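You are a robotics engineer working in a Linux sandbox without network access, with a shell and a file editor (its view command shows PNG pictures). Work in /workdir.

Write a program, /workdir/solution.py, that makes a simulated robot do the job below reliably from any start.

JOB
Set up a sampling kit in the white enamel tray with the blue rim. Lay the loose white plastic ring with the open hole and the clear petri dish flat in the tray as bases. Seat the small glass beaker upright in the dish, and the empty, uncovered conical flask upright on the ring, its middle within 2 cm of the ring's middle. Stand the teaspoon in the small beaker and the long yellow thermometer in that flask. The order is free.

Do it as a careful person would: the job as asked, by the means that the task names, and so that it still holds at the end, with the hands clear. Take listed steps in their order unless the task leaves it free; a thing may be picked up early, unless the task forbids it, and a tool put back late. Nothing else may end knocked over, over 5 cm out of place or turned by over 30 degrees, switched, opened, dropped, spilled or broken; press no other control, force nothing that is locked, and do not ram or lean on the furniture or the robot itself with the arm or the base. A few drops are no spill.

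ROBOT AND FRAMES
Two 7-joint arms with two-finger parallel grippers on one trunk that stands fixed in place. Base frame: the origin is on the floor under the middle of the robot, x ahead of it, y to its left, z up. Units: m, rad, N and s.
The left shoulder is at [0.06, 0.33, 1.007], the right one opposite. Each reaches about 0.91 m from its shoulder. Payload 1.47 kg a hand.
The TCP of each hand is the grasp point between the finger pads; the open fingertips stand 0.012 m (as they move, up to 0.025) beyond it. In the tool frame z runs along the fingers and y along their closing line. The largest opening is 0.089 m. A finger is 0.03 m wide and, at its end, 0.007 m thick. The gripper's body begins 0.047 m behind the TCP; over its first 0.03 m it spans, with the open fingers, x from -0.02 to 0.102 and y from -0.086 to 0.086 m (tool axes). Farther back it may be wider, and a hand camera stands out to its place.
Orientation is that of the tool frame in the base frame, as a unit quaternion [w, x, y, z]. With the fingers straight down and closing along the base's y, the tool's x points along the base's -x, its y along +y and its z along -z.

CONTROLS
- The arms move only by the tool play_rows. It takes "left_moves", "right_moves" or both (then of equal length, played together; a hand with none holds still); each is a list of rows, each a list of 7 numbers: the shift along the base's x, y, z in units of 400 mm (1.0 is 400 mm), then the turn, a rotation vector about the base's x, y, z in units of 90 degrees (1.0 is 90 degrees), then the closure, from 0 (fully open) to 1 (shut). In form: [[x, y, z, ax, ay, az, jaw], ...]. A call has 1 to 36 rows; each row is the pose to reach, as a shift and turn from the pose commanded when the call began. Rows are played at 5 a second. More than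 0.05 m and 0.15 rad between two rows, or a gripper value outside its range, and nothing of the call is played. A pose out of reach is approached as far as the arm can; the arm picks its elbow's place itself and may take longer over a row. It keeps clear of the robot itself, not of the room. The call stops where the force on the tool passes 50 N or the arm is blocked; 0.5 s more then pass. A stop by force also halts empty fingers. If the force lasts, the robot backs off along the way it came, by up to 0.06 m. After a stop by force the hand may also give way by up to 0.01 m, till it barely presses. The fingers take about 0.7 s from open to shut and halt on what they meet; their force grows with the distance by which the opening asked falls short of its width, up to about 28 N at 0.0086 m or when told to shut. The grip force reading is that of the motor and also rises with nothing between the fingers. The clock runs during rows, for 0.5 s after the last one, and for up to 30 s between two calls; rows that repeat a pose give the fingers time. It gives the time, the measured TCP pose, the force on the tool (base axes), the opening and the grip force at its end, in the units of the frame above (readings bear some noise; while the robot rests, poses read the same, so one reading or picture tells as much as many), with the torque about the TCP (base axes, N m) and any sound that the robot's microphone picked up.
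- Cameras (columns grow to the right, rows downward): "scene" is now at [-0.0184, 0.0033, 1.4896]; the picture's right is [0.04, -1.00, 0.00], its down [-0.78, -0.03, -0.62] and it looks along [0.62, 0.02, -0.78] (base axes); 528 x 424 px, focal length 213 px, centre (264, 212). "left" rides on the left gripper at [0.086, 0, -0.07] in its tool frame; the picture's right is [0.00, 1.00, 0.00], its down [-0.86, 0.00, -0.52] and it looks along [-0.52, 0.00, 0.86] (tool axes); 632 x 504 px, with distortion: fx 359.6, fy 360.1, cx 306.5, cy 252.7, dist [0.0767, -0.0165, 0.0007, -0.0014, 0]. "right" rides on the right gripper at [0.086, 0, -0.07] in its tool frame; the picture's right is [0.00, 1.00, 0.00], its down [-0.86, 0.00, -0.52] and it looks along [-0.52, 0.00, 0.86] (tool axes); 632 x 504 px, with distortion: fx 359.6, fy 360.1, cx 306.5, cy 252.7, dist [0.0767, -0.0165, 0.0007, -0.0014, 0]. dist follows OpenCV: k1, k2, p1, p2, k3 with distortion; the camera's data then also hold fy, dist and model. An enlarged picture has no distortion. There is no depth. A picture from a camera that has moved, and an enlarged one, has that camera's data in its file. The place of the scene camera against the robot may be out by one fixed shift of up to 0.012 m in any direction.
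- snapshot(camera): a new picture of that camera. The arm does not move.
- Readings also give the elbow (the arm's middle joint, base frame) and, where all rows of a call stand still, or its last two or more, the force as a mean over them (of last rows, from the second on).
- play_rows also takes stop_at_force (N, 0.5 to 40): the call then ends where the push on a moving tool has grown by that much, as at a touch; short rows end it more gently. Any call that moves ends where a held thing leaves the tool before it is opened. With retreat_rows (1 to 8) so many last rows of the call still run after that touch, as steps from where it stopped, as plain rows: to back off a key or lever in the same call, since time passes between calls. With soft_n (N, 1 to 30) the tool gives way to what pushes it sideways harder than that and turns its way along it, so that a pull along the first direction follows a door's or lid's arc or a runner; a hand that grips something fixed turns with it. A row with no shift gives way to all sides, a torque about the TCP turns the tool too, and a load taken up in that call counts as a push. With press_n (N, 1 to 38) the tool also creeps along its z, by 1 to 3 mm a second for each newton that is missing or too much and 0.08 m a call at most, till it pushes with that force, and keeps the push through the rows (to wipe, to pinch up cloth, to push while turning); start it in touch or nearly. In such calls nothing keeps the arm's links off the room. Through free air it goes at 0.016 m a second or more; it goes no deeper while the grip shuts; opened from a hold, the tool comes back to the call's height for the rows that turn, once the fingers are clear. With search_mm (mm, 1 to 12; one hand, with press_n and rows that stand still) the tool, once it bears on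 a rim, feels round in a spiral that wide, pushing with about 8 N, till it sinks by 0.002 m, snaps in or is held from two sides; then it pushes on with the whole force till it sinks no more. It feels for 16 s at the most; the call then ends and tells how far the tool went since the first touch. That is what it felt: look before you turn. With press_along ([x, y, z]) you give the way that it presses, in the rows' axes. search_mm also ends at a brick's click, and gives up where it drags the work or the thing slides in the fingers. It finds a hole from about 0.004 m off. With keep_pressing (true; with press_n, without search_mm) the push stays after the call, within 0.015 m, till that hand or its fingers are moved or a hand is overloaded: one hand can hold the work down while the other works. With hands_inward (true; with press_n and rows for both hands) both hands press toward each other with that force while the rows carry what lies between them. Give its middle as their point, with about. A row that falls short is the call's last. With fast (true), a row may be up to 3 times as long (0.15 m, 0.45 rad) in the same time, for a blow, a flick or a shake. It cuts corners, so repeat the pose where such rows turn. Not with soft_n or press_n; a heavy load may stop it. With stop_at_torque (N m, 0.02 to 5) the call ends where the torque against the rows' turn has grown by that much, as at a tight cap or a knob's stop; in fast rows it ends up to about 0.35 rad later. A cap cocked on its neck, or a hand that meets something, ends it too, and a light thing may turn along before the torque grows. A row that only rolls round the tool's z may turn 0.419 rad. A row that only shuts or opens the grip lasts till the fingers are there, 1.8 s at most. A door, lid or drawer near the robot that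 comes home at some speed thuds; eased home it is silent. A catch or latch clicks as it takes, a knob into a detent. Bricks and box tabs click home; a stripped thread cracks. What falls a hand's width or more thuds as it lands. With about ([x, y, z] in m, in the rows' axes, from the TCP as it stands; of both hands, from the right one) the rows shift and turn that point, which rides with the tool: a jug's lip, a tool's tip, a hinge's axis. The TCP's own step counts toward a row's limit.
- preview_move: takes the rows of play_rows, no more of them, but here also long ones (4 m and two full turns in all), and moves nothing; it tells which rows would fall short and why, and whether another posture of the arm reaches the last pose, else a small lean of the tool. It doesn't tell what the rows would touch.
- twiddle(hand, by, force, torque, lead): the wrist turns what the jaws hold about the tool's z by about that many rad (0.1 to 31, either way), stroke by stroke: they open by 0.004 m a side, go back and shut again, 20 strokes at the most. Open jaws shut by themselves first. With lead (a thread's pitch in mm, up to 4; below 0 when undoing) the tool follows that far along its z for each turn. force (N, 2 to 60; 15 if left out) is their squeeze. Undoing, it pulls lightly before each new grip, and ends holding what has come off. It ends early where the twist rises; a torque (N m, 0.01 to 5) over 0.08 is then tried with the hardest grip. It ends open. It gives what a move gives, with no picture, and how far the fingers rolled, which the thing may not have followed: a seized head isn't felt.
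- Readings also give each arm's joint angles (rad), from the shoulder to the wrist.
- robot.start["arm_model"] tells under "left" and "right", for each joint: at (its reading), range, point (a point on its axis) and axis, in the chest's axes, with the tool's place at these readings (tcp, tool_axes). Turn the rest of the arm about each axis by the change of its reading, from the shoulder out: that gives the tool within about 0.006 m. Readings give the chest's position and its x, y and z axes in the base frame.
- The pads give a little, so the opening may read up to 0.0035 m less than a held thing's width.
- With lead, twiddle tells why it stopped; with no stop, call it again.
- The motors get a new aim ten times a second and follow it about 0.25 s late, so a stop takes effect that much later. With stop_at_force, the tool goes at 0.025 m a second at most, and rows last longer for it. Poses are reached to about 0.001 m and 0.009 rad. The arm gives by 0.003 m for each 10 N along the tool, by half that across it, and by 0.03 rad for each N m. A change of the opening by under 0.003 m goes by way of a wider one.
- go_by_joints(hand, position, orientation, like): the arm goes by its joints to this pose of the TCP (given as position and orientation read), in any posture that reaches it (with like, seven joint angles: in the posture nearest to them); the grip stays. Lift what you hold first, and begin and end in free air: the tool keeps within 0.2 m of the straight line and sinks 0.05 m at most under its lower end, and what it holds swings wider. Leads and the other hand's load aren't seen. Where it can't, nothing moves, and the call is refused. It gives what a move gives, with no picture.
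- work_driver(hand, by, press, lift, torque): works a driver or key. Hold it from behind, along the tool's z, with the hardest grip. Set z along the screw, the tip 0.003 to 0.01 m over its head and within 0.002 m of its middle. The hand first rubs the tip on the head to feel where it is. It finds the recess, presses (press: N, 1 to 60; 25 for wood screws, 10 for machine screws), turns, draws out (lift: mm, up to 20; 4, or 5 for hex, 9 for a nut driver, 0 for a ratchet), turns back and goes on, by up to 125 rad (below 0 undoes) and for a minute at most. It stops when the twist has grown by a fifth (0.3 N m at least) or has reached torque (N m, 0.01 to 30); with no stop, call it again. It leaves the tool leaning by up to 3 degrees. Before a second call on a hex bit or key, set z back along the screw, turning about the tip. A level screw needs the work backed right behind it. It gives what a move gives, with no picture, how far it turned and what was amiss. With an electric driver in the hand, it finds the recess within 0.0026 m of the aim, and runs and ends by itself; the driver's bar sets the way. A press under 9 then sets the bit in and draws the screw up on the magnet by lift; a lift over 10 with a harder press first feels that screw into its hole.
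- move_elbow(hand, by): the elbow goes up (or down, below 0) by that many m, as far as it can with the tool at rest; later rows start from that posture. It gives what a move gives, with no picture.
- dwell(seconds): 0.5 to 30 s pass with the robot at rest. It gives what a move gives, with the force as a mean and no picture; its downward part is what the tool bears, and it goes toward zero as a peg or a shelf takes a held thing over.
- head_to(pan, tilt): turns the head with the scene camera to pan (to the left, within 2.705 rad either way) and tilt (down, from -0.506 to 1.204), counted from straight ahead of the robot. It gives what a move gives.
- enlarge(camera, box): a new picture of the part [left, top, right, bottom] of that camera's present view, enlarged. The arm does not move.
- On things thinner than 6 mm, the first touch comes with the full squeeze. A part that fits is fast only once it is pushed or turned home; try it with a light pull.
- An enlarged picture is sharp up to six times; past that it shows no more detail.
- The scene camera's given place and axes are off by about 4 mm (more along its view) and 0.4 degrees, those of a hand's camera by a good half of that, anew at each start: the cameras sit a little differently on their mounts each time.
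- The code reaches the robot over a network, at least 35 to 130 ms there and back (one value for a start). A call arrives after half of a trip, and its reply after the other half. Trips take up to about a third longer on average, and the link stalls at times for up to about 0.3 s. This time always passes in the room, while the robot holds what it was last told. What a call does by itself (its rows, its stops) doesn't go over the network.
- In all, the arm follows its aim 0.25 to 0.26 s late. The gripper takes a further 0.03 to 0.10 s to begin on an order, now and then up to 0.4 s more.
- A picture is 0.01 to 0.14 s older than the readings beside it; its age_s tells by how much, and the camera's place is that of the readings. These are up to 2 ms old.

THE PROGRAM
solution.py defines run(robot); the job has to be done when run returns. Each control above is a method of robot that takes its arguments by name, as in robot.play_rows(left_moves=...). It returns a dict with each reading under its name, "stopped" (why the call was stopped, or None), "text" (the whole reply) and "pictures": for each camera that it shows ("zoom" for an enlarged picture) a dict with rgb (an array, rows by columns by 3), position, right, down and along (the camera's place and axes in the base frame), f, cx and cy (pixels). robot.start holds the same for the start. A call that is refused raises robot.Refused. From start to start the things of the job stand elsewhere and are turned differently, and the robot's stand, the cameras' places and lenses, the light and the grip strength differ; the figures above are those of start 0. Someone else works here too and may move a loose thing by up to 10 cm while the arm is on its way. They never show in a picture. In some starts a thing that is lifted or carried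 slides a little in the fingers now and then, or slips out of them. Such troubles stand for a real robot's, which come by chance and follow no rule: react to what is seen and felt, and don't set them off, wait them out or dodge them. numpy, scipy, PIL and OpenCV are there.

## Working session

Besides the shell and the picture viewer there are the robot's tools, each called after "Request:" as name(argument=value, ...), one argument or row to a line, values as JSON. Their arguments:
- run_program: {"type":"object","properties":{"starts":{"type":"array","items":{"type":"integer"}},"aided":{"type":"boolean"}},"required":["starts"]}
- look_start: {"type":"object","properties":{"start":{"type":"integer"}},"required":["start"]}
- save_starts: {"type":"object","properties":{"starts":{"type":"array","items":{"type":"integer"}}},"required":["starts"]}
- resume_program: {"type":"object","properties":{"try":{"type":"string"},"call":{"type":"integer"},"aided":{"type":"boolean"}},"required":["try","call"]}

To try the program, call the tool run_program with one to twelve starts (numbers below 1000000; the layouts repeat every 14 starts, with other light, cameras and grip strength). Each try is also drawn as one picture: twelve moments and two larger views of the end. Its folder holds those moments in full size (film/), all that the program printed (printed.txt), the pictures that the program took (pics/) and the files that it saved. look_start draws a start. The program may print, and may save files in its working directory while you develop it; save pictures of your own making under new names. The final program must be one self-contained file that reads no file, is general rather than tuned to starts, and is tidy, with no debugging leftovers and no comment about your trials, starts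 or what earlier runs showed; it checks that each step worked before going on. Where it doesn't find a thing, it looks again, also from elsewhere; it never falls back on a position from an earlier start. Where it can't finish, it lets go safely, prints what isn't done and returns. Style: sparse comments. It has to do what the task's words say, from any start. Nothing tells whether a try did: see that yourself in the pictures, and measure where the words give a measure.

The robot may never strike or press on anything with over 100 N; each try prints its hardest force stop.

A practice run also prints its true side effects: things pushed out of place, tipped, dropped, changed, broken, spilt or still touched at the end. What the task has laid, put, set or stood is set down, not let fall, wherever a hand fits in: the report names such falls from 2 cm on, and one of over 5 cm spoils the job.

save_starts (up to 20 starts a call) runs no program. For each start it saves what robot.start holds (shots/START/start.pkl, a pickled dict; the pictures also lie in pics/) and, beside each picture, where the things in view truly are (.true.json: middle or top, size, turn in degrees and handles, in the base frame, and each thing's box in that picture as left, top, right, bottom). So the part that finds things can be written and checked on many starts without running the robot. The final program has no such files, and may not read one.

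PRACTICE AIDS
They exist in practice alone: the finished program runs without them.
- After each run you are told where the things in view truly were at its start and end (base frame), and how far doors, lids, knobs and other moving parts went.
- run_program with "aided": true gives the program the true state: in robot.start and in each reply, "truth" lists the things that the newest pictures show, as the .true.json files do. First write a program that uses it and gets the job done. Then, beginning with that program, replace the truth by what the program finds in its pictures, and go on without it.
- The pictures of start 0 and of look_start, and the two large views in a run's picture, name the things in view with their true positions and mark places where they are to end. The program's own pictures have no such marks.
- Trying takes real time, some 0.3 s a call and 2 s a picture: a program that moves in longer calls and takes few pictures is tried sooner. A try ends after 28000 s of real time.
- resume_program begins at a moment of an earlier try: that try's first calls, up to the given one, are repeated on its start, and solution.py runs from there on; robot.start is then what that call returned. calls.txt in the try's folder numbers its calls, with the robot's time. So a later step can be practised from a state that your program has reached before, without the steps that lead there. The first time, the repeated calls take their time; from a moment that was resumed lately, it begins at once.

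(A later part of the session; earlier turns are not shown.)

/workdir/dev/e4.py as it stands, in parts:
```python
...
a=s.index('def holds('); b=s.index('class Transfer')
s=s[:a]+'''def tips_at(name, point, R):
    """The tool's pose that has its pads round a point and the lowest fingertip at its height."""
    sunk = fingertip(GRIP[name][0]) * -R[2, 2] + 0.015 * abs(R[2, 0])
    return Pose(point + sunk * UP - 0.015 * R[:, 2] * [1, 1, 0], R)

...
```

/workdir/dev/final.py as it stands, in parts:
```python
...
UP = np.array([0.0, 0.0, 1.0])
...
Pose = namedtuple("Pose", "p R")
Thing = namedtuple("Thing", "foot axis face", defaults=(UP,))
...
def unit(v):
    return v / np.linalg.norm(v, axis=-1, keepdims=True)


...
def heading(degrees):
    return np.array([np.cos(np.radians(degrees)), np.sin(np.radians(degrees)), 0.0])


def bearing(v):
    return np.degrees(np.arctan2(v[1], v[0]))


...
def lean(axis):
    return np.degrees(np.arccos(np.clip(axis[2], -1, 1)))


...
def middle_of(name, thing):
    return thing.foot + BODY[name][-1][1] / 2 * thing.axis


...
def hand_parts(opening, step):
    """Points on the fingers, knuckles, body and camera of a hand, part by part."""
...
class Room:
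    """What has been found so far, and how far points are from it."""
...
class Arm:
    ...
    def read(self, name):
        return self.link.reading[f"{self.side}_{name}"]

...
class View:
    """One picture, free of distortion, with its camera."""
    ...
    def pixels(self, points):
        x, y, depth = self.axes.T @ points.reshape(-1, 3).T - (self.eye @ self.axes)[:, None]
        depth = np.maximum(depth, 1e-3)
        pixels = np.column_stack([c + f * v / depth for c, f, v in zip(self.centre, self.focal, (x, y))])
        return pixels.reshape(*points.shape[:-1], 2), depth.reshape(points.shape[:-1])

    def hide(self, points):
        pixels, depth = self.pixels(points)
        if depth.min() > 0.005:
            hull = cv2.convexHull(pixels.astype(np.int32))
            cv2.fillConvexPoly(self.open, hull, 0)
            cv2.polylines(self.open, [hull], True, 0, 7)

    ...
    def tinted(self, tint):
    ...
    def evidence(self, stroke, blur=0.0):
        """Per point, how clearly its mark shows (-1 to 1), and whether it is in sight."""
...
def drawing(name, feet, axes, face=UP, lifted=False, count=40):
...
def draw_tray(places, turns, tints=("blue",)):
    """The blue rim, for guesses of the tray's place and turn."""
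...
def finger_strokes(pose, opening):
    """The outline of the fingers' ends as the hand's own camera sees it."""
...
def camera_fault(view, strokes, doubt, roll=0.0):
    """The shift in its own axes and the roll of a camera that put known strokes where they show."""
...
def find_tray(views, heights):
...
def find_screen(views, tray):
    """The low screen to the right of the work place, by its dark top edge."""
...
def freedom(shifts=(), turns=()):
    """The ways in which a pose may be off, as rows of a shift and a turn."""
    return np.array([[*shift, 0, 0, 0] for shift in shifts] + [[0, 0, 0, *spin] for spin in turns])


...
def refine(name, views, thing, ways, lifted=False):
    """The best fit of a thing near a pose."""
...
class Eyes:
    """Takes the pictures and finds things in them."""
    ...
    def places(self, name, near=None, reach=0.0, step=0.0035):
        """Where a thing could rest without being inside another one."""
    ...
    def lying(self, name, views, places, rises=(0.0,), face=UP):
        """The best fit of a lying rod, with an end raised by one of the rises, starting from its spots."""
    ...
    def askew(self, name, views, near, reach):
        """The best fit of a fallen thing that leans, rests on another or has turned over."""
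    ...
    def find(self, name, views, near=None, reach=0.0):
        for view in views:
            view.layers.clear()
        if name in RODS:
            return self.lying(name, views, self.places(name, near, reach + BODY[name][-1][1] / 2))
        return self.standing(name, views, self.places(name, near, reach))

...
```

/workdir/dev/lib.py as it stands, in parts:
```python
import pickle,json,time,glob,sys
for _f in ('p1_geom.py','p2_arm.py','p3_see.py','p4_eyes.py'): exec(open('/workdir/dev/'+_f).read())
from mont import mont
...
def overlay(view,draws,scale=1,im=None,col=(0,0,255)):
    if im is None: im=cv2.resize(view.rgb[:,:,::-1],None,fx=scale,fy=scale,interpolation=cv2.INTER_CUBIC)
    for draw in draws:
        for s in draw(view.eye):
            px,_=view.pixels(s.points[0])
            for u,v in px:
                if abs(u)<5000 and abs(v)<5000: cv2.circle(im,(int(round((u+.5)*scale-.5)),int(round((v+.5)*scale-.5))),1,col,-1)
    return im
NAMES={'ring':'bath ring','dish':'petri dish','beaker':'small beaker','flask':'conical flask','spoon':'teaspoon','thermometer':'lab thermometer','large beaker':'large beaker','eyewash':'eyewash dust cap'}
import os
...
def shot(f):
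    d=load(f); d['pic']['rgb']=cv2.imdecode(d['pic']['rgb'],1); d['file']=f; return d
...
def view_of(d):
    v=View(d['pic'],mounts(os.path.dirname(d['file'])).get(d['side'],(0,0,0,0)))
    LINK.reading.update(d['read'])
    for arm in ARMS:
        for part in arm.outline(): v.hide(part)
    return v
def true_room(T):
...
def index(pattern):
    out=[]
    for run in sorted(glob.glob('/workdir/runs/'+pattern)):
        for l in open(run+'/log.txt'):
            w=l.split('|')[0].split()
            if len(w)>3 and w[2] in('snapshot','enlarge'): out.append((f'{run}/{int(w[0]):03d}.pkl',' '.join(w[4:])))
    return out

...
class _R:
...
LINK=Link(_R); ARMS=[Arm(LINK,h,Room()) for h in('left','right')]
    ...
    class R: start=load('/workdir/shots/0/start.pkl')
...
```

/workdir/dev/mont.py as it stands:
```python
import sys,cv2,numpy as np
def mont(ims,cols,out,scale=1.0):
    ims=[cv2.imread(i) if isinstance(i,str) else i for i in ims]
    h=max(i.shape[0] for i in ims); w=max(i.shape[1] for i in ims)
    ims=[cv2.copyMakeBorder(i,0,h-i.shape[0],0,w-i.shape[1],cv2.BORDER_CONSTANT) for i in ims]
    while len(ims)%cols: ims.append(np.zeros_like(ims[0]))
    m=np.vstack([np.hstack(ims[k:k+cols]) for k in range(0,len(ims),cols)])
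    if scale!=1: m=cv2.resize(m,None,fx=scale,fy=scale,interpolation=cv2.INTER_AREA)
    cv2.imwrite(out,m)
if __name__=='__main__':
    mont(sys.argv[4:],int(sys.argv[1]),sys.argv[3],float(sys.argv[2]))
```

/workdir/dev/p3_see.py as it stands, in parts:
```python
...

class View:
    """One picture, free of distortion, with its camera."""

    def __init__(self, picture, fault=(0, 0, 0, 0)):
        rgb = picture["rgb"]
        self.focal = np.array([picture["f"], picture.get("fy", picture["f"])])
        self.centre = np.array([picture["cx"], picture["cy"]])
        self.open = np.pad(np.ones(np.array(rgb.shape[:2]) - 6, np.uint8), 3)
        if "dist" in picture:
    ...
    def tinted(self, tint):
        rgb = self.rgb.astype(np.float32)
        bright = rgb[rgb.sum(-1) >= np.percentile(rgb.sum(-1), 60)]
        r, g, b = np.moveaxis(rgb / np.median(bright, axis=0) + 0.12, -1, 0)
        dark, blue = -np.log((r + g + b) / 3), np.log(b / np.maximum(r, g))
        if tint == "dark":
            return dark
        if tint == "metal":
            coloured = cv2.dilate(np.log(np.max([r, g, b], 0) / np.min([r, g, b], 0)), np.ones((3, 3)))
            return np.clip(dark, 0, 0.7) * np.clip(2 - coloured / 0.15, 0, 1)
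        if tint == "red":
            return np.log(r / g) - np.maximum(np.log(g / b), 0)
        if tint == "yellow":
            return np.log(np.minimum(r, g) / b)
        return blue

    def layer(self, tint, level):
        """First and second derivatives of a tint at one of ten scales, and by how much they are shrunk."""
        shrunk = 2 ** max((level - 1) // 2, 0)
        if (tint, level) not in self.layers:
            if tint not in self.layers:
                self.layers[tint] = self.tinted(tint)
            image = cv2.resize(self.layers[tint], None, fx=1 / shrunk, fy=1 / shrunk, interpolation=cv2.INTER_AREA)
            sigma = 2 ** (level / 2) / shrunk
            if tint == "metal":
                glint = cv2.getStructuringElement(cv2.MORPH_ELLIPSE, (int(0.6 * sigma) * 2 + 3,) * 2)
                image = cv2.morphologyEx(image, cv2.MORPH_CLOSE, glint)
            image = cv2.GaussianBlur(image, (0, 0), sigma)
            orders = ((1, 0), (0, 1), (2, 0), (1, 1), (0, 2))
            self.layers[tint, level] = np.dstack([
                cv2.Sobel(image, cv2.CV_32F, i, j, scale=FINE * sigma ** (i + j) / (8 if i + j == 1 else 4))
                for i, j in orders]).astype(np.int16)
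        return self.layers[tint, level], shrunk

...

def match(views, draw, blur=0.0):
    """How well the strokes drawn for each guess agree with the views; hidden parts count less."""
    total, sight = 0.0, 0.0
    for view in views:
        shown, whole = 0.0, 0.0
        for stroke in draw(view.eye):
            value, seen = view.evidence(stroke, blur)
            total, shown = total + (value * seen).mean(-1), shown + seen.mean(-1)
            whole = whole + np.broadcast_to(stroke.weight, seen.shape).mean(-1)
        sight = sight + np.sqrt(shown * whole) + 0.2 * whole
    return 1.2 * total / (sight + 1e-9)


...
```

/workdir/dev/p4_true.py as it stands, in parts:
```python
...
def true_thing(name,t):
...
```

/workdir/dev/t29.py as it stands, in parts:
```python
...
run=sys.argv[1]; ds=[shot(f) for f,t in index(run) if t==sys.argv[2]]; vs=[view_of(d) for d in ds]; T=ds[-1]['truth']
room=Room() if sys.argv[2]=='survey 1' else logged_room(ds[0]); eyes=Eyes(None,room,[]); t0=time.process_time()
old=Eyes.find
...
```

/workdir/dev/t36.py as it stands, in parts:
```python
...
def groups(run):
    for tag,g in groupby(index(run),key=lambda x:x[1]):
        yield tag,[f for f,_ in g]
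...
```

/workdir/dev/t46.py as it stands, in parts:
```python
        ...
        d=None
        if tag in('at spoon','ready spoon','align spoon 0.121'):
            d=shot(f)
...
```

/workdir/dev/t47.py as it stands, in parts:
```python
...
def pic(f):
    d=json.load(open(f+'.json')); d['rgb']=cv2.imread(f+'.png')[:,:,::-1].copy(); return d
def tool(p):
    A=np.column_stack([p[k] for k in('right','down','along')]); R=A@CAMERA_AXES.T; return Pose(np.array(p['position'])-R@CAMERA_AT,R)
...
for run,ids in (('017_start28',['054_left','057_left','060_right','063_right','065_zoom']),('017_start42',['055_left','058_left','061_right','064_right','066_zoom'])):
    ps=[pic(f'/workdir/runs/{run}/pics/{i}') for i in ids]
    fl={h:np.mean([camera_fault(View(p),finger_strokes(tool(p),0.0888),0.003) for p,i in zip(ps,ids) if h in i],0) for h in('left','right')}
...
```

```bash
cd /workdir; for s in 28 42 9 33; do cat runs/018_start$s/log.txt | sed "s/^/$s /"; done | sort -s -k2,3 | cut -c1-110; ls runs/018_start42/pics | tail -4
```

```text
28 0.09 -25 0.0 t0 5 [7.6, 7.6, 7.6, 7.6]  [0, 0, 0] t6 [-1, 0, 0] [0, 0, 0] F27.7
28 0.09 -25 0.0 t0 13 [7.6, 7.6, 7.6, 7.6]  [0, 0, 0] t10 [0, -1, 1] [0, -1, 0] F28.0
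28 0.09 -25 0.0 t0 13 [7.9, 7.9, 7.9, 7.9]  [-1, 0, 0] t14 [-1, 0, 1] [0, 0, 0] F27.8
28 0.09 -25 0.0 t0 18 [8.3, 8.3, 8.3, 8.3]  [0, 0, 0] t18 [0, 0, 0] [1, 1, 0] F28.0
42 0.09 -25 0.0 t0 18 [8.1, 8.1, 8.1, 8.1]  [0, 3, 0] t18 [0, 2, 0] [0, 2, 0] F27.8
42 0.09 -25 0.0 t0 18 [8.1, 8.1, 8.1, 8.1]  [-1, 3, 1] t18 [0, 3, 1] [0, 3, 0] F28.2
42 0.09 -25 0.0 t0 18 [8.0, 8.0, 8.0, 8.0]  [1, 1, 0] t17 [0, 2, -1] [1, 1, 0] F27.4
9 0.09 -25 0.0 t0 0 [8.4, 8.4, 8.4, 8.4]  [0, 0, 0] t0 [0, 1, 0] [1, 0, 0] F22.3
9 0.09 -25 0.0 t0 18 [7.8, 7.8, 7.8, 7.8]  [0, -1, -1] t17 [0, 0, 1] [0, 0, 1] F22.9
9 0.09 -25 0.0 t0 13 [8.0, 8.0, 8.0, 8.0]  [-1, 0, 0] t13 [0, 1, 0] [0, 1, 0] F23.0
9 0.09 -25 0.0 t0 5 [8.5, 8.5, 8.5, 8.5]  [0, 0, 0] t5 [0, 0, 0] [-1, 1, 0] F23.3
33 0.09 -25 0.0 t0 5 [7.9, 7.9, 7.9, 7.9]  [0, 0, 1] t4 [0, 0, 1] [0, 0, 1] F22.0
33 0.09 -25 0.0 t0 0 [8.0, 8.0, 8.0, 8.0]  [0, -1, 0] t0 [-1, -1, 0] [-1, -1, 0] F21.8
33 0.09 -25 0.0 t0 0 [7.8, 7.8, 7.8, 7.8]  [0, 0, 0] t0 [0, 1, 0] [1, 0, 0] F21.8
33 0.09 -25 0.0 t0 0 [8.1, 8.1, 8.1, 8.1]  [0, 0, 0] t1 [0, 0, 0] [0, 0, 0] F22.2
28 0.095 -20 0.0 t0 5 [8.6, 8.6, 8.6, 8.6]  [0, 0, 0] t5 [0, 0, 0] [0, 0, 0] F27.8
28 0.095 -20 0.0 t0 13 [8.3, 8.3, 8.3, 8.3]  [0, 1, 0] t12 [0, 1, 0] [0, 0, 0] F27.9
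28 0.095 -20 0.0 t0 13 [8.4, 0.0]  [33, -6, 48] t18 SLIP [0.479, 0.206, 0.861]
28 0.095 -20 0.0 t0 18 [8.2, 8.2, 8.2, 8.2]  [-1, 1, 0] t17 [-1, 0, 0] [-1, 1, 0] F27.8
42 0.095 -20 0.0 t0 18 [2.8, 2.8, 2.8, 2.8]  [-1, 4, -3] t91 [-1, 3, -3] [-1, 3, -3] F24.5
42 0.095 -20 0.0 t0 18 [2.6, 2.6, 2.6, 2.6]  [-1, 3, -3] t91 [-1, 4, -3] [-1, 4, -2] F24.9
42 0.095 -20 0.0 t0 18 [8.4, 8.4, 8.4, 8.4]  [0, 0, 0] t18 [-1, 0, 0] [0, 0, 0] F27.7 SLIP [0.467, 0.178, 0.86
9 0.095 -20 0.0 t0 0 [8.3, 8.3, 8.3, 8.3]  [0, 0, 0] t0 [0, 0, 1] [0, 0, 0] F23.0
9 0.095 -20 0.0 t0 18 [8.7, 8.7, 8.7, 1.9]  [-1, 0, 0] t19 [-1, 0, -1] [-1, 3, 5] F19.2
9 0.095 -20 0.0 t0 13 [8.4, 8.4, 8.4, 8.4]  [-1, 0, 1] t12 [0, 0, 0] [0, 0, 0] F22.9
9 0.095 -20 0.0 t0 5 [8.4, 8.4, 8.4, 8.4]  [0, 0, 1] t5 [-1, 1, 1] [-1, 0, 1] F22.8
33 0.095 -20 0.0 t0 5 [8.2, 8.2, 8.2, 8.2]  [-1, -1, 0] t5 [-1, 0, 0] [0, 0, 0] F21.8
33 0.095 -20 0.0 t0 0 [8.3, 8.3, 8.3, 8.3]  [-1, 0, 1] t0 [0, 0, 1] [-1, -1, 1] F22.4
33 0.095 -20 0.0 t0 0 [8.6, 8.6, 8.6, 8.6]  [0, -1, 0] t0 [0, 0, 0] [1, -1, 0] F21.9
33 0.095 -20 0.0 t0 0 [8.4, 8.4, 8.4, 8.4]  [0, 1, 1] t0 [0, 0, 0] [0, 1, 0] F21.4
28 0.095 0 0.0 t0 5 [8.7, 8.7, 8.7, 8.7]  [0, 1, 0] t5 [-1, 1, 0] [-1, 1, 0] F27.9
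28 0.095 0 0.0 t0 13 [8.2, 8.2, 8.2, 8.2]  [0, 0, 0] t12 [0, 0, 0] [0, 0, 0] F28.1
28 0.095 0 0.0 t0 18 [8.6, 8.6, 8.6, 8.6]  [0, 1, -1] t15 [0, 1, 1] [0, 1, 0] F27.7
28 0.095 0 0.0 t0 18 [8.3, 8.3, 8.3, 8.3]  [0, 0, 0] t18 [0, 0, 0] [0, 0, 1] F28.0
42 0.095 0 0.0 t0 18 [8.2, 8.2, 8.2, 8.2]  [-1, 1, 1] t18 [0, 1, 0] [0, 0, 0] F27.7
42 0.095 0 0.0 t0 18 [8.5, 8.5, 8.5, 8.5]  [-1, 1, 0] t18 [0, 1, 0] [0, 2, 0] F28.0
42 0.095 0 0.0 t0 18 [8.6, 8.6, 2.8, 2.8]  [0, 2, 0] t19 [0, 4, 2] [-1, 5, 1] F24.7
9 0.095 0 0.0 t0 0 [8.3, 8.3, 8.3, 8.3]  [0, 0, 0] t2 [0, 0, 0] [-1, 0, 1] F23.1
9 0.095 0 0.0 t0 18 [8.3, 8.3, 8.3, 8.3]  [0, 0, 0] t18 [0, 0, 0] [0, 0, 0] F23.1
9 0.095 0 0.0 t0 13 [8.5, 8.5, 8.5, 8.5]  [-1, -1, 0] t13 [-1, -1, 0] [-1, -1, 0] F23.2
9 0.095 0 0.0 t0 5 [8.4, 8.4, 8.4, 8.4]  [0, 0, 0] t5 [-1, 0, 1] [-1, 0, 0] F22.9
33 0.095 0 0.0 t0 5 [8.5, 8.5, 8.5, 8.5]  [0, 1, 1] t5 [-1, 0, 0] [0, 1, 0] F21.8
33 0.095 0 0.0 t0 0 [8.4, 8.4, 8.4, 8.4]  [0, 0, 0] t2 [0, 0, 0] [0, 0, 0] F22.0
33 0.095 0 0.0 t0 0 [8.3, 8.3, 8.3, 8.3]  [0, 0, 0] t0 [0, 1, 1] [0, 0, 1] F21.3
33 0.095 0 0.0 t0 0 [8.5, 8.5, 8.5, 8.5]  [0, 0, 0] t0 [0, 0, 0] [0, 0, 0] F22.2
28 0.099 -20 0.0 t0 5 [8.1, 8.1, 8.1, 8.1]  [0, 0, 0] t5 [-1, 1, 0] [0, 0, 1] F28.1
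28 0.099 -20 0.0 t0 13 [2.4, 2.4, 2.4, 2.4]  [0, -3, -1] t87 [0, -2, 0] [-1, -2, 3] F24.5
28 0.099 -20 0.0 t0 18 [2.3, 2.3, 2.3, 2.3]  [-1, 3, -1] t91 [-1, 4, 1] [-1, 3, 1] F24.5
28 0.099 -20 0.0 t0 18 [2.5, 2.5, 2.5, 2.5]  [-1, 3, 0] t91 [-1, 4, -1] [-1, 3, 1] F24.6
42 0.099 -20 0.0 t0 18 [2.3, 2.3, 2.3, 2.3]  [-1, 4, -3] t91 [0, 4, -2] [-1, 4, -3] F24.5
42 0.099 -20 0.0 t0 18 [2.2, 2.2, 2.2, 2.2]  [0, 4, -2] t91 [0, 4, -2] [0, 4, -2] F24.6
9 0.099 -20 0.0 t0 5 [8.5, 8.5, 8.5, 8.5]  [0, 0, 0] t3 [-1, 1, 0] [0, 0, 0] F23.0
9 0.099 -20 0.0 t0 18 [2.4, 2.4, 2.4, 2.4]  [0, 2, 0] t91 [0, 2, 2] [0, 3, 5] F19.7
9 0.099 -20 0.0 t0 13 [8.3, 8.3, 8.3, 8.3]  [-1, 0, 0] t15 [-1, 0, -1] [-1, 0, 0] F22.7
9 0.099 -20 0.0 t0 5 [8.6, 8.6, 8.6, 8.6]  [0, 0, 1] t3 [0, 0, 0] [0, 1, 0] F22.8
33 0.099 -20 0.0 t0 5 [8.8, 8.8, 8.8, 8.8]  [0, 0, 0] t4 [-1, 0, 0] [0, 0, 1] F21.4
33 0.099 -20 0.0 t0 0 [8.5, 8.5, 8.5, 8.5]  [0, 0, 0] t0 [0, -1, 1] [1, -1, 0] F22.6
33 0.099 -20 0.0 t0 0 [8.7, 8.7, 8.7, 8.7]  [0, -1, 1] t0 [1, -1, 0] [0, -1, 0] F22.1
33 0.099 -20 0.0 t0 0 [8.3, 8.3, 8.3, 8.3]  [0, -1, 0] t1 [0, 0, 1] [0, 0, 0] F22.0
28 0.103 0 0.0 t0 18 [0.3, 0.3, 0.3, 0.3]  [-1, 1, 55] t18 [-155, 83, 26] [-20, 59, 29] F22.5
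28 0.103 0 0.0 t0 5 [8.4, 2.9, 2.9, 2.9]  [1, 3, 1] t95 [-1, 3, 0] [-1, 4, -2] F24.5
28 0.103 0 0.0 t0 13 [8.7, 2.7, 2.7, 2.7]  [1, -2, -1] t84 [1, -2, -2] [1, -2, -1] F24.8
28 0.103 0 0.0 t0 18 [8.0, 2.9, 2.9, 2.9]  [0, 3, -1] t92 [-1, 3, -1] [0, 3, -2] F24.7
42 0.103 0 0.0 t0 0 [8.9, 2.7, 2.7, 2.7]  [0, 4, 3] t96 [0, 3, 3] [0, 3, 2] F24.7
42 0.103 0 0.0 t0 18 [7.8, 2.9, 2.9, 2.9]  [0, 4, -1] t92 [-1, 4, -1] [-1, 4, -1] F24.3
42 0.103 0 0.0 t0 18 [7.8, 2.9, 2.9, 2.9]  [-2, 2, 0] t91 [-2, 1, 0] [-1, 2, 0] F25.1
9 0.103 0 0.0 t0 0 [8.6, 8.6, 8.6, 8.6]  [1, -1, 0] t1 [0, -1, 0] [0, 0, 0] F23.2
9 0.103 0 0.0 t0 5 [8.7, 8.7, 8.7, 2.7]  [0, 0, 1] t7 [-1, 1, 1] [-1, 4, 2] F20.1
9 0.103 0 0.0 t0 13 [8.5, 2.8, 2.8, 2.8]  [0, -5, -1] t87 [0, -4, -1] [0, -5, -1] F19.8
9 0.103 0 0.0 t0 5 [8.8, 8.8, 8.8, 8.8]  [0, 0, 1] t4 [-1, 1, 0] [0, 1, 0] F23.3
33 0.103 0 0.0 t0 0 [8.9, 8.9, 8.9, 8.8]  [0, 0, 0] t0 [0, 0, 0] [0, 1, 1] F21.7
33 0.103 0 0.0 t0 5 [8.6, 8.6, 8.6, 8.6]  [-1, 1, 1] t6 [-1, 0, 1] [-1, 1, 1] F22.3
33 0.103 0 0.0 t0 0 [8.9, 8.9, 8.9, 8.9]  [-1, 0, 0] t0 [-1, 0, 0] [-1, 0, 0] F21.6
33 0.103 0 0.0 t0 0 [8.7, 8.7, 8.7, 8.7]  [0, 0, 0] t0 [-1, 0, 0] [-1, 0, 0] F21.9
250_left.json
250_left.png
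251_zoom.json
251_zoom.png
```

```bash
cd /workdir/dev; export OMP_NUM_THREADS=1; ls ../runs/018_start42/pics/*.png | tail -9 | xargs -n1 basename | tr '\n' ' '; tail -22 ../runs/018_start42/calls.txt | cut -c1-150; python -c "
from mont import mont
import cv2,glob
fs=sorted(glob.glob('/workdir/runs/018_start42/pics/*.png'))[-9:]
ims=[cv2.resize(cv2.imread(f)[:,:,::-1],(632,504)) for f in [fs[i] for i in (1,2,3,6,7,8)]]
mont([i[:,:,::-1] for i in ims],3,'/workdir/pics/a.png',0.8)
"
```

```text
224_left.png 226_left.png 229_right.png 231_right.png 233_zoom.png 236_left.png 237_zoom.png 250_left.png 251_zoom.png 192 647.4 s play_rows
193 647.5 s snapshot
194 650.0 s play_rows
195 650.1 s snapshot
196 653.9 s play_rows
197 656.7 s enlarge
198 683.2 s play_rows
199 683.3 s snapshot
200 683.4 s enlarge
201 686.0 s play_rows
202 688.6 s play_rows
203 690.0 s play_rows
204 691.6 s play_rows
205 697.1 s play_rows
206 712.7 s dwell
207 717.9 s play_rows
208 720.9 s play_rows
209 722.3 s play_rows
210 724.2 s play_rows
211 725.6 s play_rows
212 725.7 s snapshot
213 725.8 s enlarge
```

View /workdir/pics/a.png

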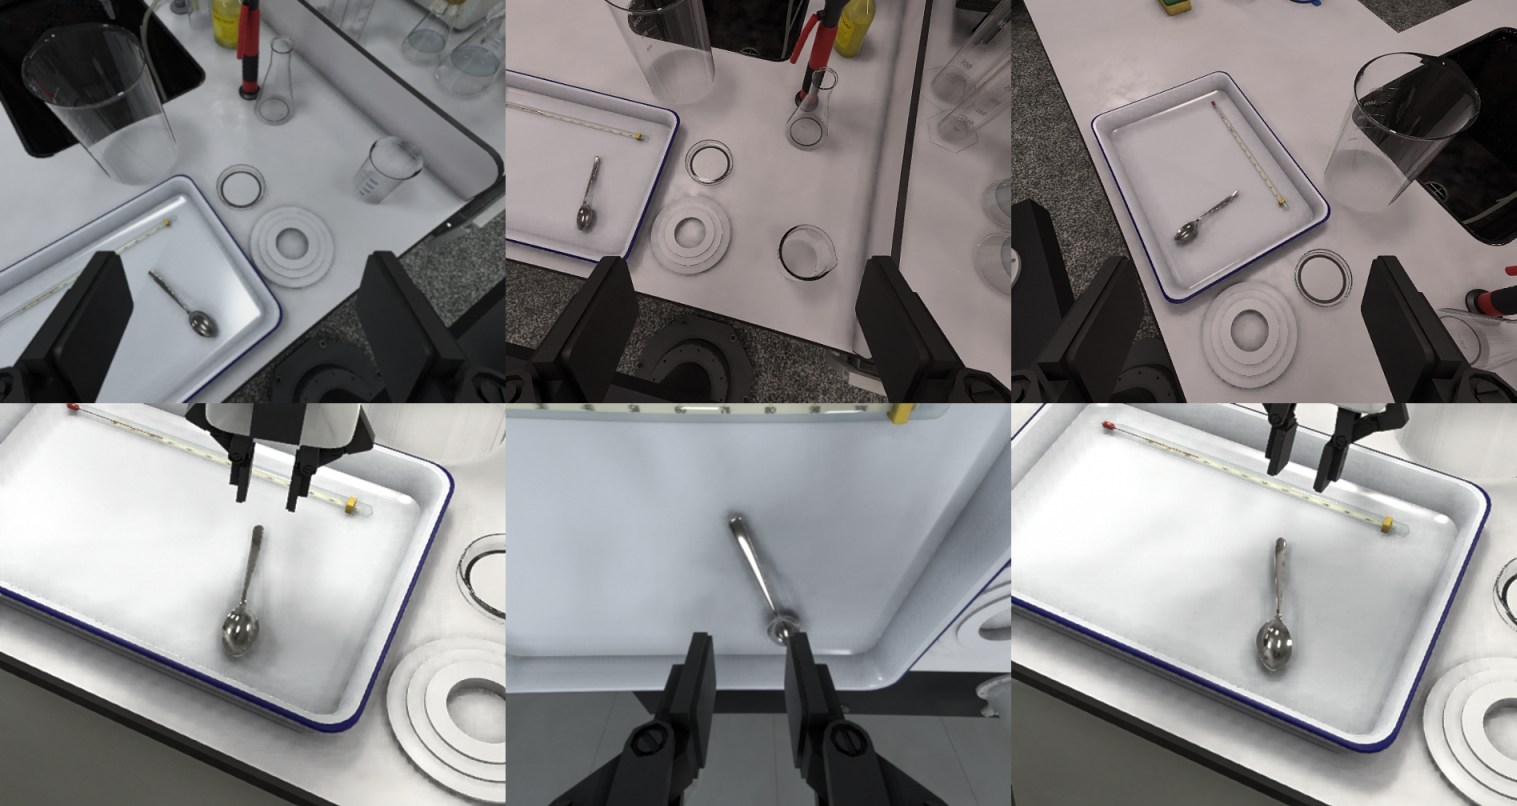

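```bash
cd /workdir/dev; export OMP_NUM_THREADS=1; cat > t48.py <<'E'
from lib import *
src=open('t47.py').read(); exec(src[src.index('def pic'):src.index('ims=[]')])
run='018_start42'; ids=['224_left','226_left','229_right','231_right','233_zoom']
ps=[pic(f'/workdir/runs/{run}/pics/{i}') for i in ids]
fl={h:np.mean([camera_fault(View(p),finger_strokes(tool(p),0.0888),0.003) for p,i in zip(ps,ids) if h in i],0) for h in('left','right')}
views=[View(p,fl[i[4:]]) for p,i in zip(ps[:4],ids)]
room=Room(); sc,tray=find_tray(views,[0.85]); room.tray=Pose(np.r_[tray.p[:2],0.85],tray.R); room.screen=find_screen(views,tray)
rim=draw_tray(room.tray.p[None],[np.radians(bearing(tray.R[:,0]))],("blue","dark"))(None); fs=camera_fault(View(ps[4]),rim,0.01,0.003)
eyes=Eyes(LINK,room,ARMS); ims=[]
for a,b in (('236_left','237_zoom'),('250_left','251_zoom')):
    p=pic(f'/workdir/runs/{run}/pics/{a}'); v=View(p,fl['left']); T=tool(p)
    for part in hand_parts(0.03,1): v.hide(T.p+part@T.R.T)
    views=[v,View(pic(f'/workdir/runs/{run}/pics/{b}'),fs)]
    for vs in (views,views[:1],views[1:]):
        f=eyes.find('spoon',vs,np.array([0.47,0.19,0.86]),0.12); print(a,'find',round(f.score,2),middle_of('spoon',f.thing),bearing(f.thing.axis))
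    g=eyes.askew('spoon',views,np.array([0.47,0.19,0.86]),0.05); print('askew',g.thing.face,round(g.score,2),middle_of('spoon',g.thing),lean(g.thing.axis))
    for v in views:
        im=overlay(v,[drawing('spoon',g.thing.foot[None],g.thing.axis[None],g.thing.face)],3); c=(v.pixels(middle_of('spoon',g.thing))[0]*3).astype(int)
        ims.append(im[c[1]-330:c[1]+330,c[0]-200:c[0]+200])
mont(ims,4,'/workdir/pics/a.png',0.8)
E
python t48.py
```

```text
236_left find 0.56 [0.4682 0.1774 0.8608] 14.051558626912371
236_left find 0.55 [0.4703 0.1791 0.8608] 13.318654454518116
236_left find 0.61 [0.4673 0.1769 0.8608] 13.989650326821502
askew [0. 0. 1.] 0.6 [0.4679 0.1782 0.852 ] 85.22286570587352
250_left find 0.34 [0.6817 0.191  0.8608] -24.639091621668147
250_left find 0.28 [ 0.3364 -0.0261  0.8568] -96.33690477808025
250_left find 0.5 [0.4651 0.1824 0.8608] 19.56778956551457
askew [0. 0. 1.] 0.38 [0.4708 0.1843 0.858 ] 81.31260530766573
```

View /workdir/pics/a.png

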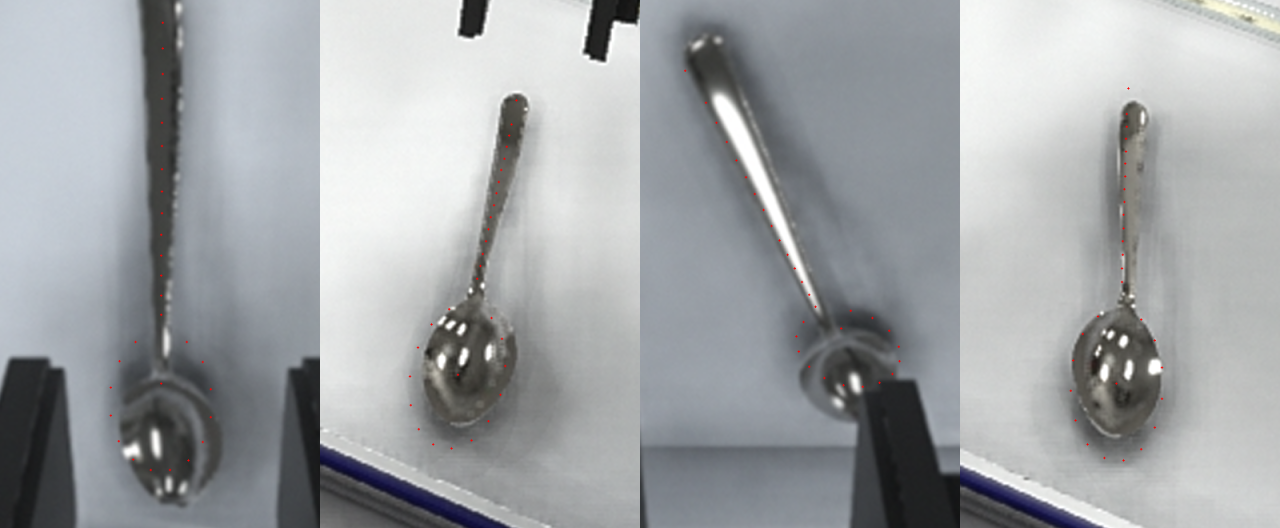

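```bash
cd /workdir/dev; export OMP_NUM_THREADS=1; cat >> t48.py <<'E'
ax=unit(heading(19)-0.0286*UP); th=Thing(np.array([0.471,0.185,0.860])-0.07*ax,ax)
for vs in (views,views[:1],views[1:]):
    f=refine('spoon',vs,th,freedom(0.002*np.eye(3)[:2],[0.03*UP])); print(round(f.score,2),middle_of('spoon',f.thing),bearing(f.thing.axis))
    for v in vs:
        print([ (round(float((e[0]*(e[1]>0)).sum()/max((e[1]>0).sum(),1)),2),round(float((e[1]>0).mean()),2)) for e in [v.evidence(s) for s in drawing('spoon',f.thing.foot[None],f.thing.axis[None])(v.eye)]])
m=views[0].tinted('metal'); cv2.imwrite('/workdir/pics/a.png',np.hstack([(m*360).astype(np.uint8),views[0].open*255])[:420])
E
python t48.py | tail -7
```

```text
0.33 [0.4714 0.1855 0.86  ] 21.170305344775816
[(0.45, 0.64), (0.46, 1.0), (0.04, 1.0), (0.29, 1.0)]
[(0.4, 1.0), (0.53, 1.0), (0.46, 1.0), (0.22, 1.0)]
0.24 [0.4703 0.1867 0.86  ] 20.869926554829156
[(0.48, 0.64), (0.45, 1.0), (0.12, 1.0), (0.14, 1.0)]
0.49 [0.4692 0.1843 0.86  ] 19.775109073508222
[(0.54, 1.0), (0.57, 1.0), (0.45, 1.0), (0.43, 1.0)]
```

View /workdir/pics/a.png

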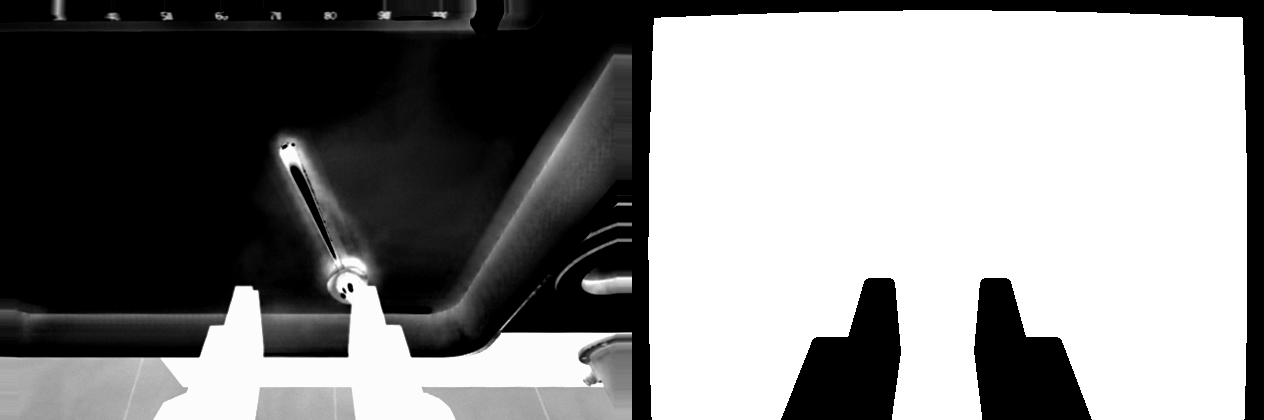

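```bash
cd /workdir/dev; cat t40.py; cat t36.py | head -40; ls ../runs | tr '\n' ' ' | cut -c1-1500; df -h /workdir | tail -1
```

```text
import glob,re,collections,numpy as np
S=collections.defaultdict(list)
for run in sorted(glob.glob('/workdir/runs/01[3-9]*')):
    tag=''
    for l in open(run+'/log.txt'):
        w=l.split('|')[0].split()
        if len(w)>4 and w[2] in('snapshot','enlarge'): tag=w[4]+(w[5] if w[4]=='survey' and w[5]=='1' else '')
        m=re.match(r'\s+find (\w+) ([-\d.]+) .*err \[(.*)\]',l)
        if m:
            e=np.linalg.norm(eval(m[3])); S[m[1],tag,e<12].append((float(m[2]),run[-11:]))
for k in sorted(S):
    v=sorted(S[k]); a=[x[0] for x in v]
    print(k,len(v),np.percentile(a,[0,10,50,90,100]).round(2), v[:2] if k[2] else v[-3:])
from lib import *
from itertools import groupby
def groups(run):
    for tag,g in groupby(index(run),key=lambda x:x[1]):
        yield tag,[f for f,_ in g]
if __name__=='__main__':
  for run in sys.argv[1:]:
    for tag,fs in groups(run):
      for name,base in(('spoon','beaker'),('thermometer','flask')):
        if not(tag.startswith('survey') or tag in('put '+name,'put '+base)): continue
        d=shot(fs[-1]); T=d['truth']; room=logged_room(d)
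        if base not in room.things or room.from_rim(room.things[base].foot)>0: continue
        if np.linalg.norm(err(base,room.things[base],T))>12: continue
        inside=T[NAMES[name]]['centre'][2]>0.9
        views=[view_of(shot(f)) for f in fs]; eyes=Eyes(LINK,room,ARMS); t0=time.time()
        fit=eyes.in_vessel(name,views)
        each=[match([v],drawing(name,fit.thing.foot[None],fit.thing.axis[None],fit.thing.face))[0] for v in views]
        print(fs[0][-19:-4],tag,name[:5],'IN ' if inside else 'out','%.2f'%(fit.score/SURE[name]),mm(err(name,fit.thing,T)) if inside else '',mm(np.array(each)*100),'%.1fs'%(time.time()-t0),flush=True)
002_start3 003_start0 004_start0 004_start3 005_start15 005_start16 005_start18 005_start19 005_start21 005_start22 005_start27 006_start0 006_start1 006_start3 006_start4 007_start0 007_start1 008_start10 008_start11 008_start12 008_start13 008_start2 008_start3 008_start4 008_start5 008_start6 008_start7 008_start8 008_start9 009_start0 009_start2 009_start3 010_start0 010_start2 010_start3 011_start0 011_start1 011_start2 011_start3 012_start1 012_start3 012_start4 012_start5 012_start6 012_start7 012_start8 012_start9 013_start10 013_start11 013_start12 013_start13 013_start4 013_start5 013_start7 013_start8 013_start9 014_start10 014_start28 014_start29 014_start3 014_start30 014_start31 014_start32 014_start33 014_start34 014_start35 014_start36 014_start37 015_start28 015_start38 015_start39 015_start40 015_start41 015_start42 015_start43 015_start44 015_start45 015_start46 015_start47 015_start48 016_start30 016_start41 017_start28 017_start34 017_start42 017_start9 018_start28 018_start33 018_start42 018_start9 
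/dev/vda        252G  5.4G   76G   7% /
```

```bash
cd /workdir/dev; export OMP_NUM_THREADS=1; cat > t49.py <<'E'
from lib import *
import lib,re
src=open('p3_see.py').read()
cls=src[src.index('class View'):src.index('def match(')]
def variant(kind):
    s=cls
    if 'a' in kind:
        a=s.index('            image = cv2.resize(self.layers[tint]'); b=s.index('            image = cv2.GaussianBlur(image')
        s=s[:a]+'''            image, sigma = self.layers[tint], 2 ** (level / 2)
            if tint == "metal":
                glint = cv2.getStructuringElement(cv2.MORPH_ELLIPSE, (int(KK * sigma) * 2 + 3,) * 2)
                image = cv2.morphologyEx(image, cv2.MORPH_CLOSE, glint)
            image = cv2.resize(image, None, fx=1 / shrunk, fy=1 / shrunk, interpolation=cv2.INTER_AREA); sigma/=shrunk
'''.replace('KK','0.9' if 'A' in kind else '0.6')+s[b:]
    if 'b' in kind:
        s=s.replace("return np.clip(dark, 0, 0.7) *","return np.clip(np.maximum(dark, 2*(cv2.morphologyEx(dark,cv2.MORPH_BLACKHAT,np.ones((21,21)))-0.15)*(dark<-0.3)), 0, 0.7) *")
    g=dict(vars(lib)); exec(s,g); return g['View']
KINDS=['','a','aA','b','ab']; V={k:variant(k) for k in KINDS}
def as_kind(v,k):
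    w=copy(v); w.__class__=V[k]; w.layers={}; return w
from t36 import groups
res={}
def test(label,views,th,room,name):
    eyes=Eyes(LINK,room,ARMS); out=[]
    for k in KINDS:
        vs=[as_kind(v,k) for v in views]
        t=refine('spoon',vs,th,freedom(0.002*np.eye(3)[:2],[0.03*UP]))
        pl=eyes.places('spoon',middle_of('spoon',th),0.19 if label!='survey' else 1); pl=pl[np.linalg.norm((pl-middle_of('spoon',th))[:,:2],axis=1)>0.1]
        f=eyes.lying('spoon',vs,pl); out.append((t.score,f.score))
    res.setdefault(label,[]).append(out)
for run in sorted(glob.glob('/workdir/runs/01[456]*')):
    for tag,fs in groups(os.path.basename(run)):
        if tag not in('ready spoon','at spoon','survey 1'): continue
        fs=fs if tag[0]=='s' else fs[-1:]
        fs=[f for f in fs if shot(f)['side']!='scene'] if tag[0]=='s' else fs
        d=shot(fs[-1]); T=d['truth']
        if 'teaspoon' not in T: continue
        test(tag.split()[0],[view_of(shot(f)) for f in fs],true_thing('spoon',T['teaspoon']),true_room(T),run)
print(KINDS)
for label,r in res.items():
    r=np.array(r); print(label,len(r))
    for i,k in enumerate(KINDS): print('  %-3s'%k,'true',np.percentile(r[:,i,0],[0,10,50]).round(2),'false',np.percentile(r[:,i,1],[50,90,100]).round(2),'margin',np.percentile(r[:,i,0]-r[:,i,1],[0,10,50]).round(2))
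s=open('t48.py').read(); exec(s[s.index('src=open'):s.index('for a,b in')])
p=pic(f'/workdir/runs/{run}/pics/250_left'); v=View(p,fl['left']); T=tool(p)
for part in hand_parts(0.03,1): v.hide(T.p+part@T.R.T)
ax=unit(heading(19)-0.0286*UP); th=Thing(np.array([0.471,0.185,0.860])-0.07*ax,ax)
test('glint',[v],th,room,''); print(np.round(res['glint'],2).tolist())
E
time python t49.py
```

```text
['', 'a', 'aA', 'b', 'ab']
survey 26
      true [0.34 0.35 0.5 ] false [0.26 0.3  0.32] margin [0.11 0.12 0.25]
  a   true [0.36 0.38 0.52] false [0.26 0.3  0.34] margin [0.14 0.15 0.27]
  aA  true [0.37 0.38 0.52] false [0.26 0.31 0.33] margin [0.14 0.16 0.27]
  b   true [0.35 0.37 0.51] false [0.27 0.3  0.32] margin [0.1  0.14 0.26]
  ab  true [0.37 0.4  0.53] false [0.27 0.3  0.34] margin [0.15 0.17 0.27]
ready 29
      true [0.42 0.45 0.49] false [0.28 0.34 0.38] margin [0.1  0.13 0.22]
  a   true [0.53 0.54 0.57] false [0.32 0.36 0.4 ] margin [0.21 0.21 0.26]
  aA  true [0.51 0.52 0.55] false [0.32 0.36 0.38] margin [0.16 0.18 0.23]
  b   true [0.42 0.45 0.49] false [0.31 0.35 0.38] margin [0.1  0.13 0.2 ]
  ab  true [0.53 0.54 0.58] false [0.33 0.36 0.4 ] margin [0.21 0.22 0.25]
at 29
      true [0.3  0.33 0.36] false [0.28 0.3  0.35] margin [-0.    0.04  0.08]
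  a   true [0.3  0.33 0.37] false [0.28 0.31 0.36] margin [0.02 0.03 0.08]
  aA  true [0.32 0.35 0.37] false [0.28 0.3  0.36] margin [0.03 0.05 0.08]
  b   true [0.28 0.33 0.35] false [0.28 0.3  0.35] margin [-0.01  0.04  0.08]
  ab  true [0.31 0.33 0.37] false [0.28 0.31 0.36] margin [0.03 0.03 0.08]
[[[0.24, 0.3], [0.31, 0.3], [0.29, 0.29], [0.44, 0.3], [0.48, 0.31]]]
real	7m45.492s
user	7m35.802s
sys	0m5.252s
```

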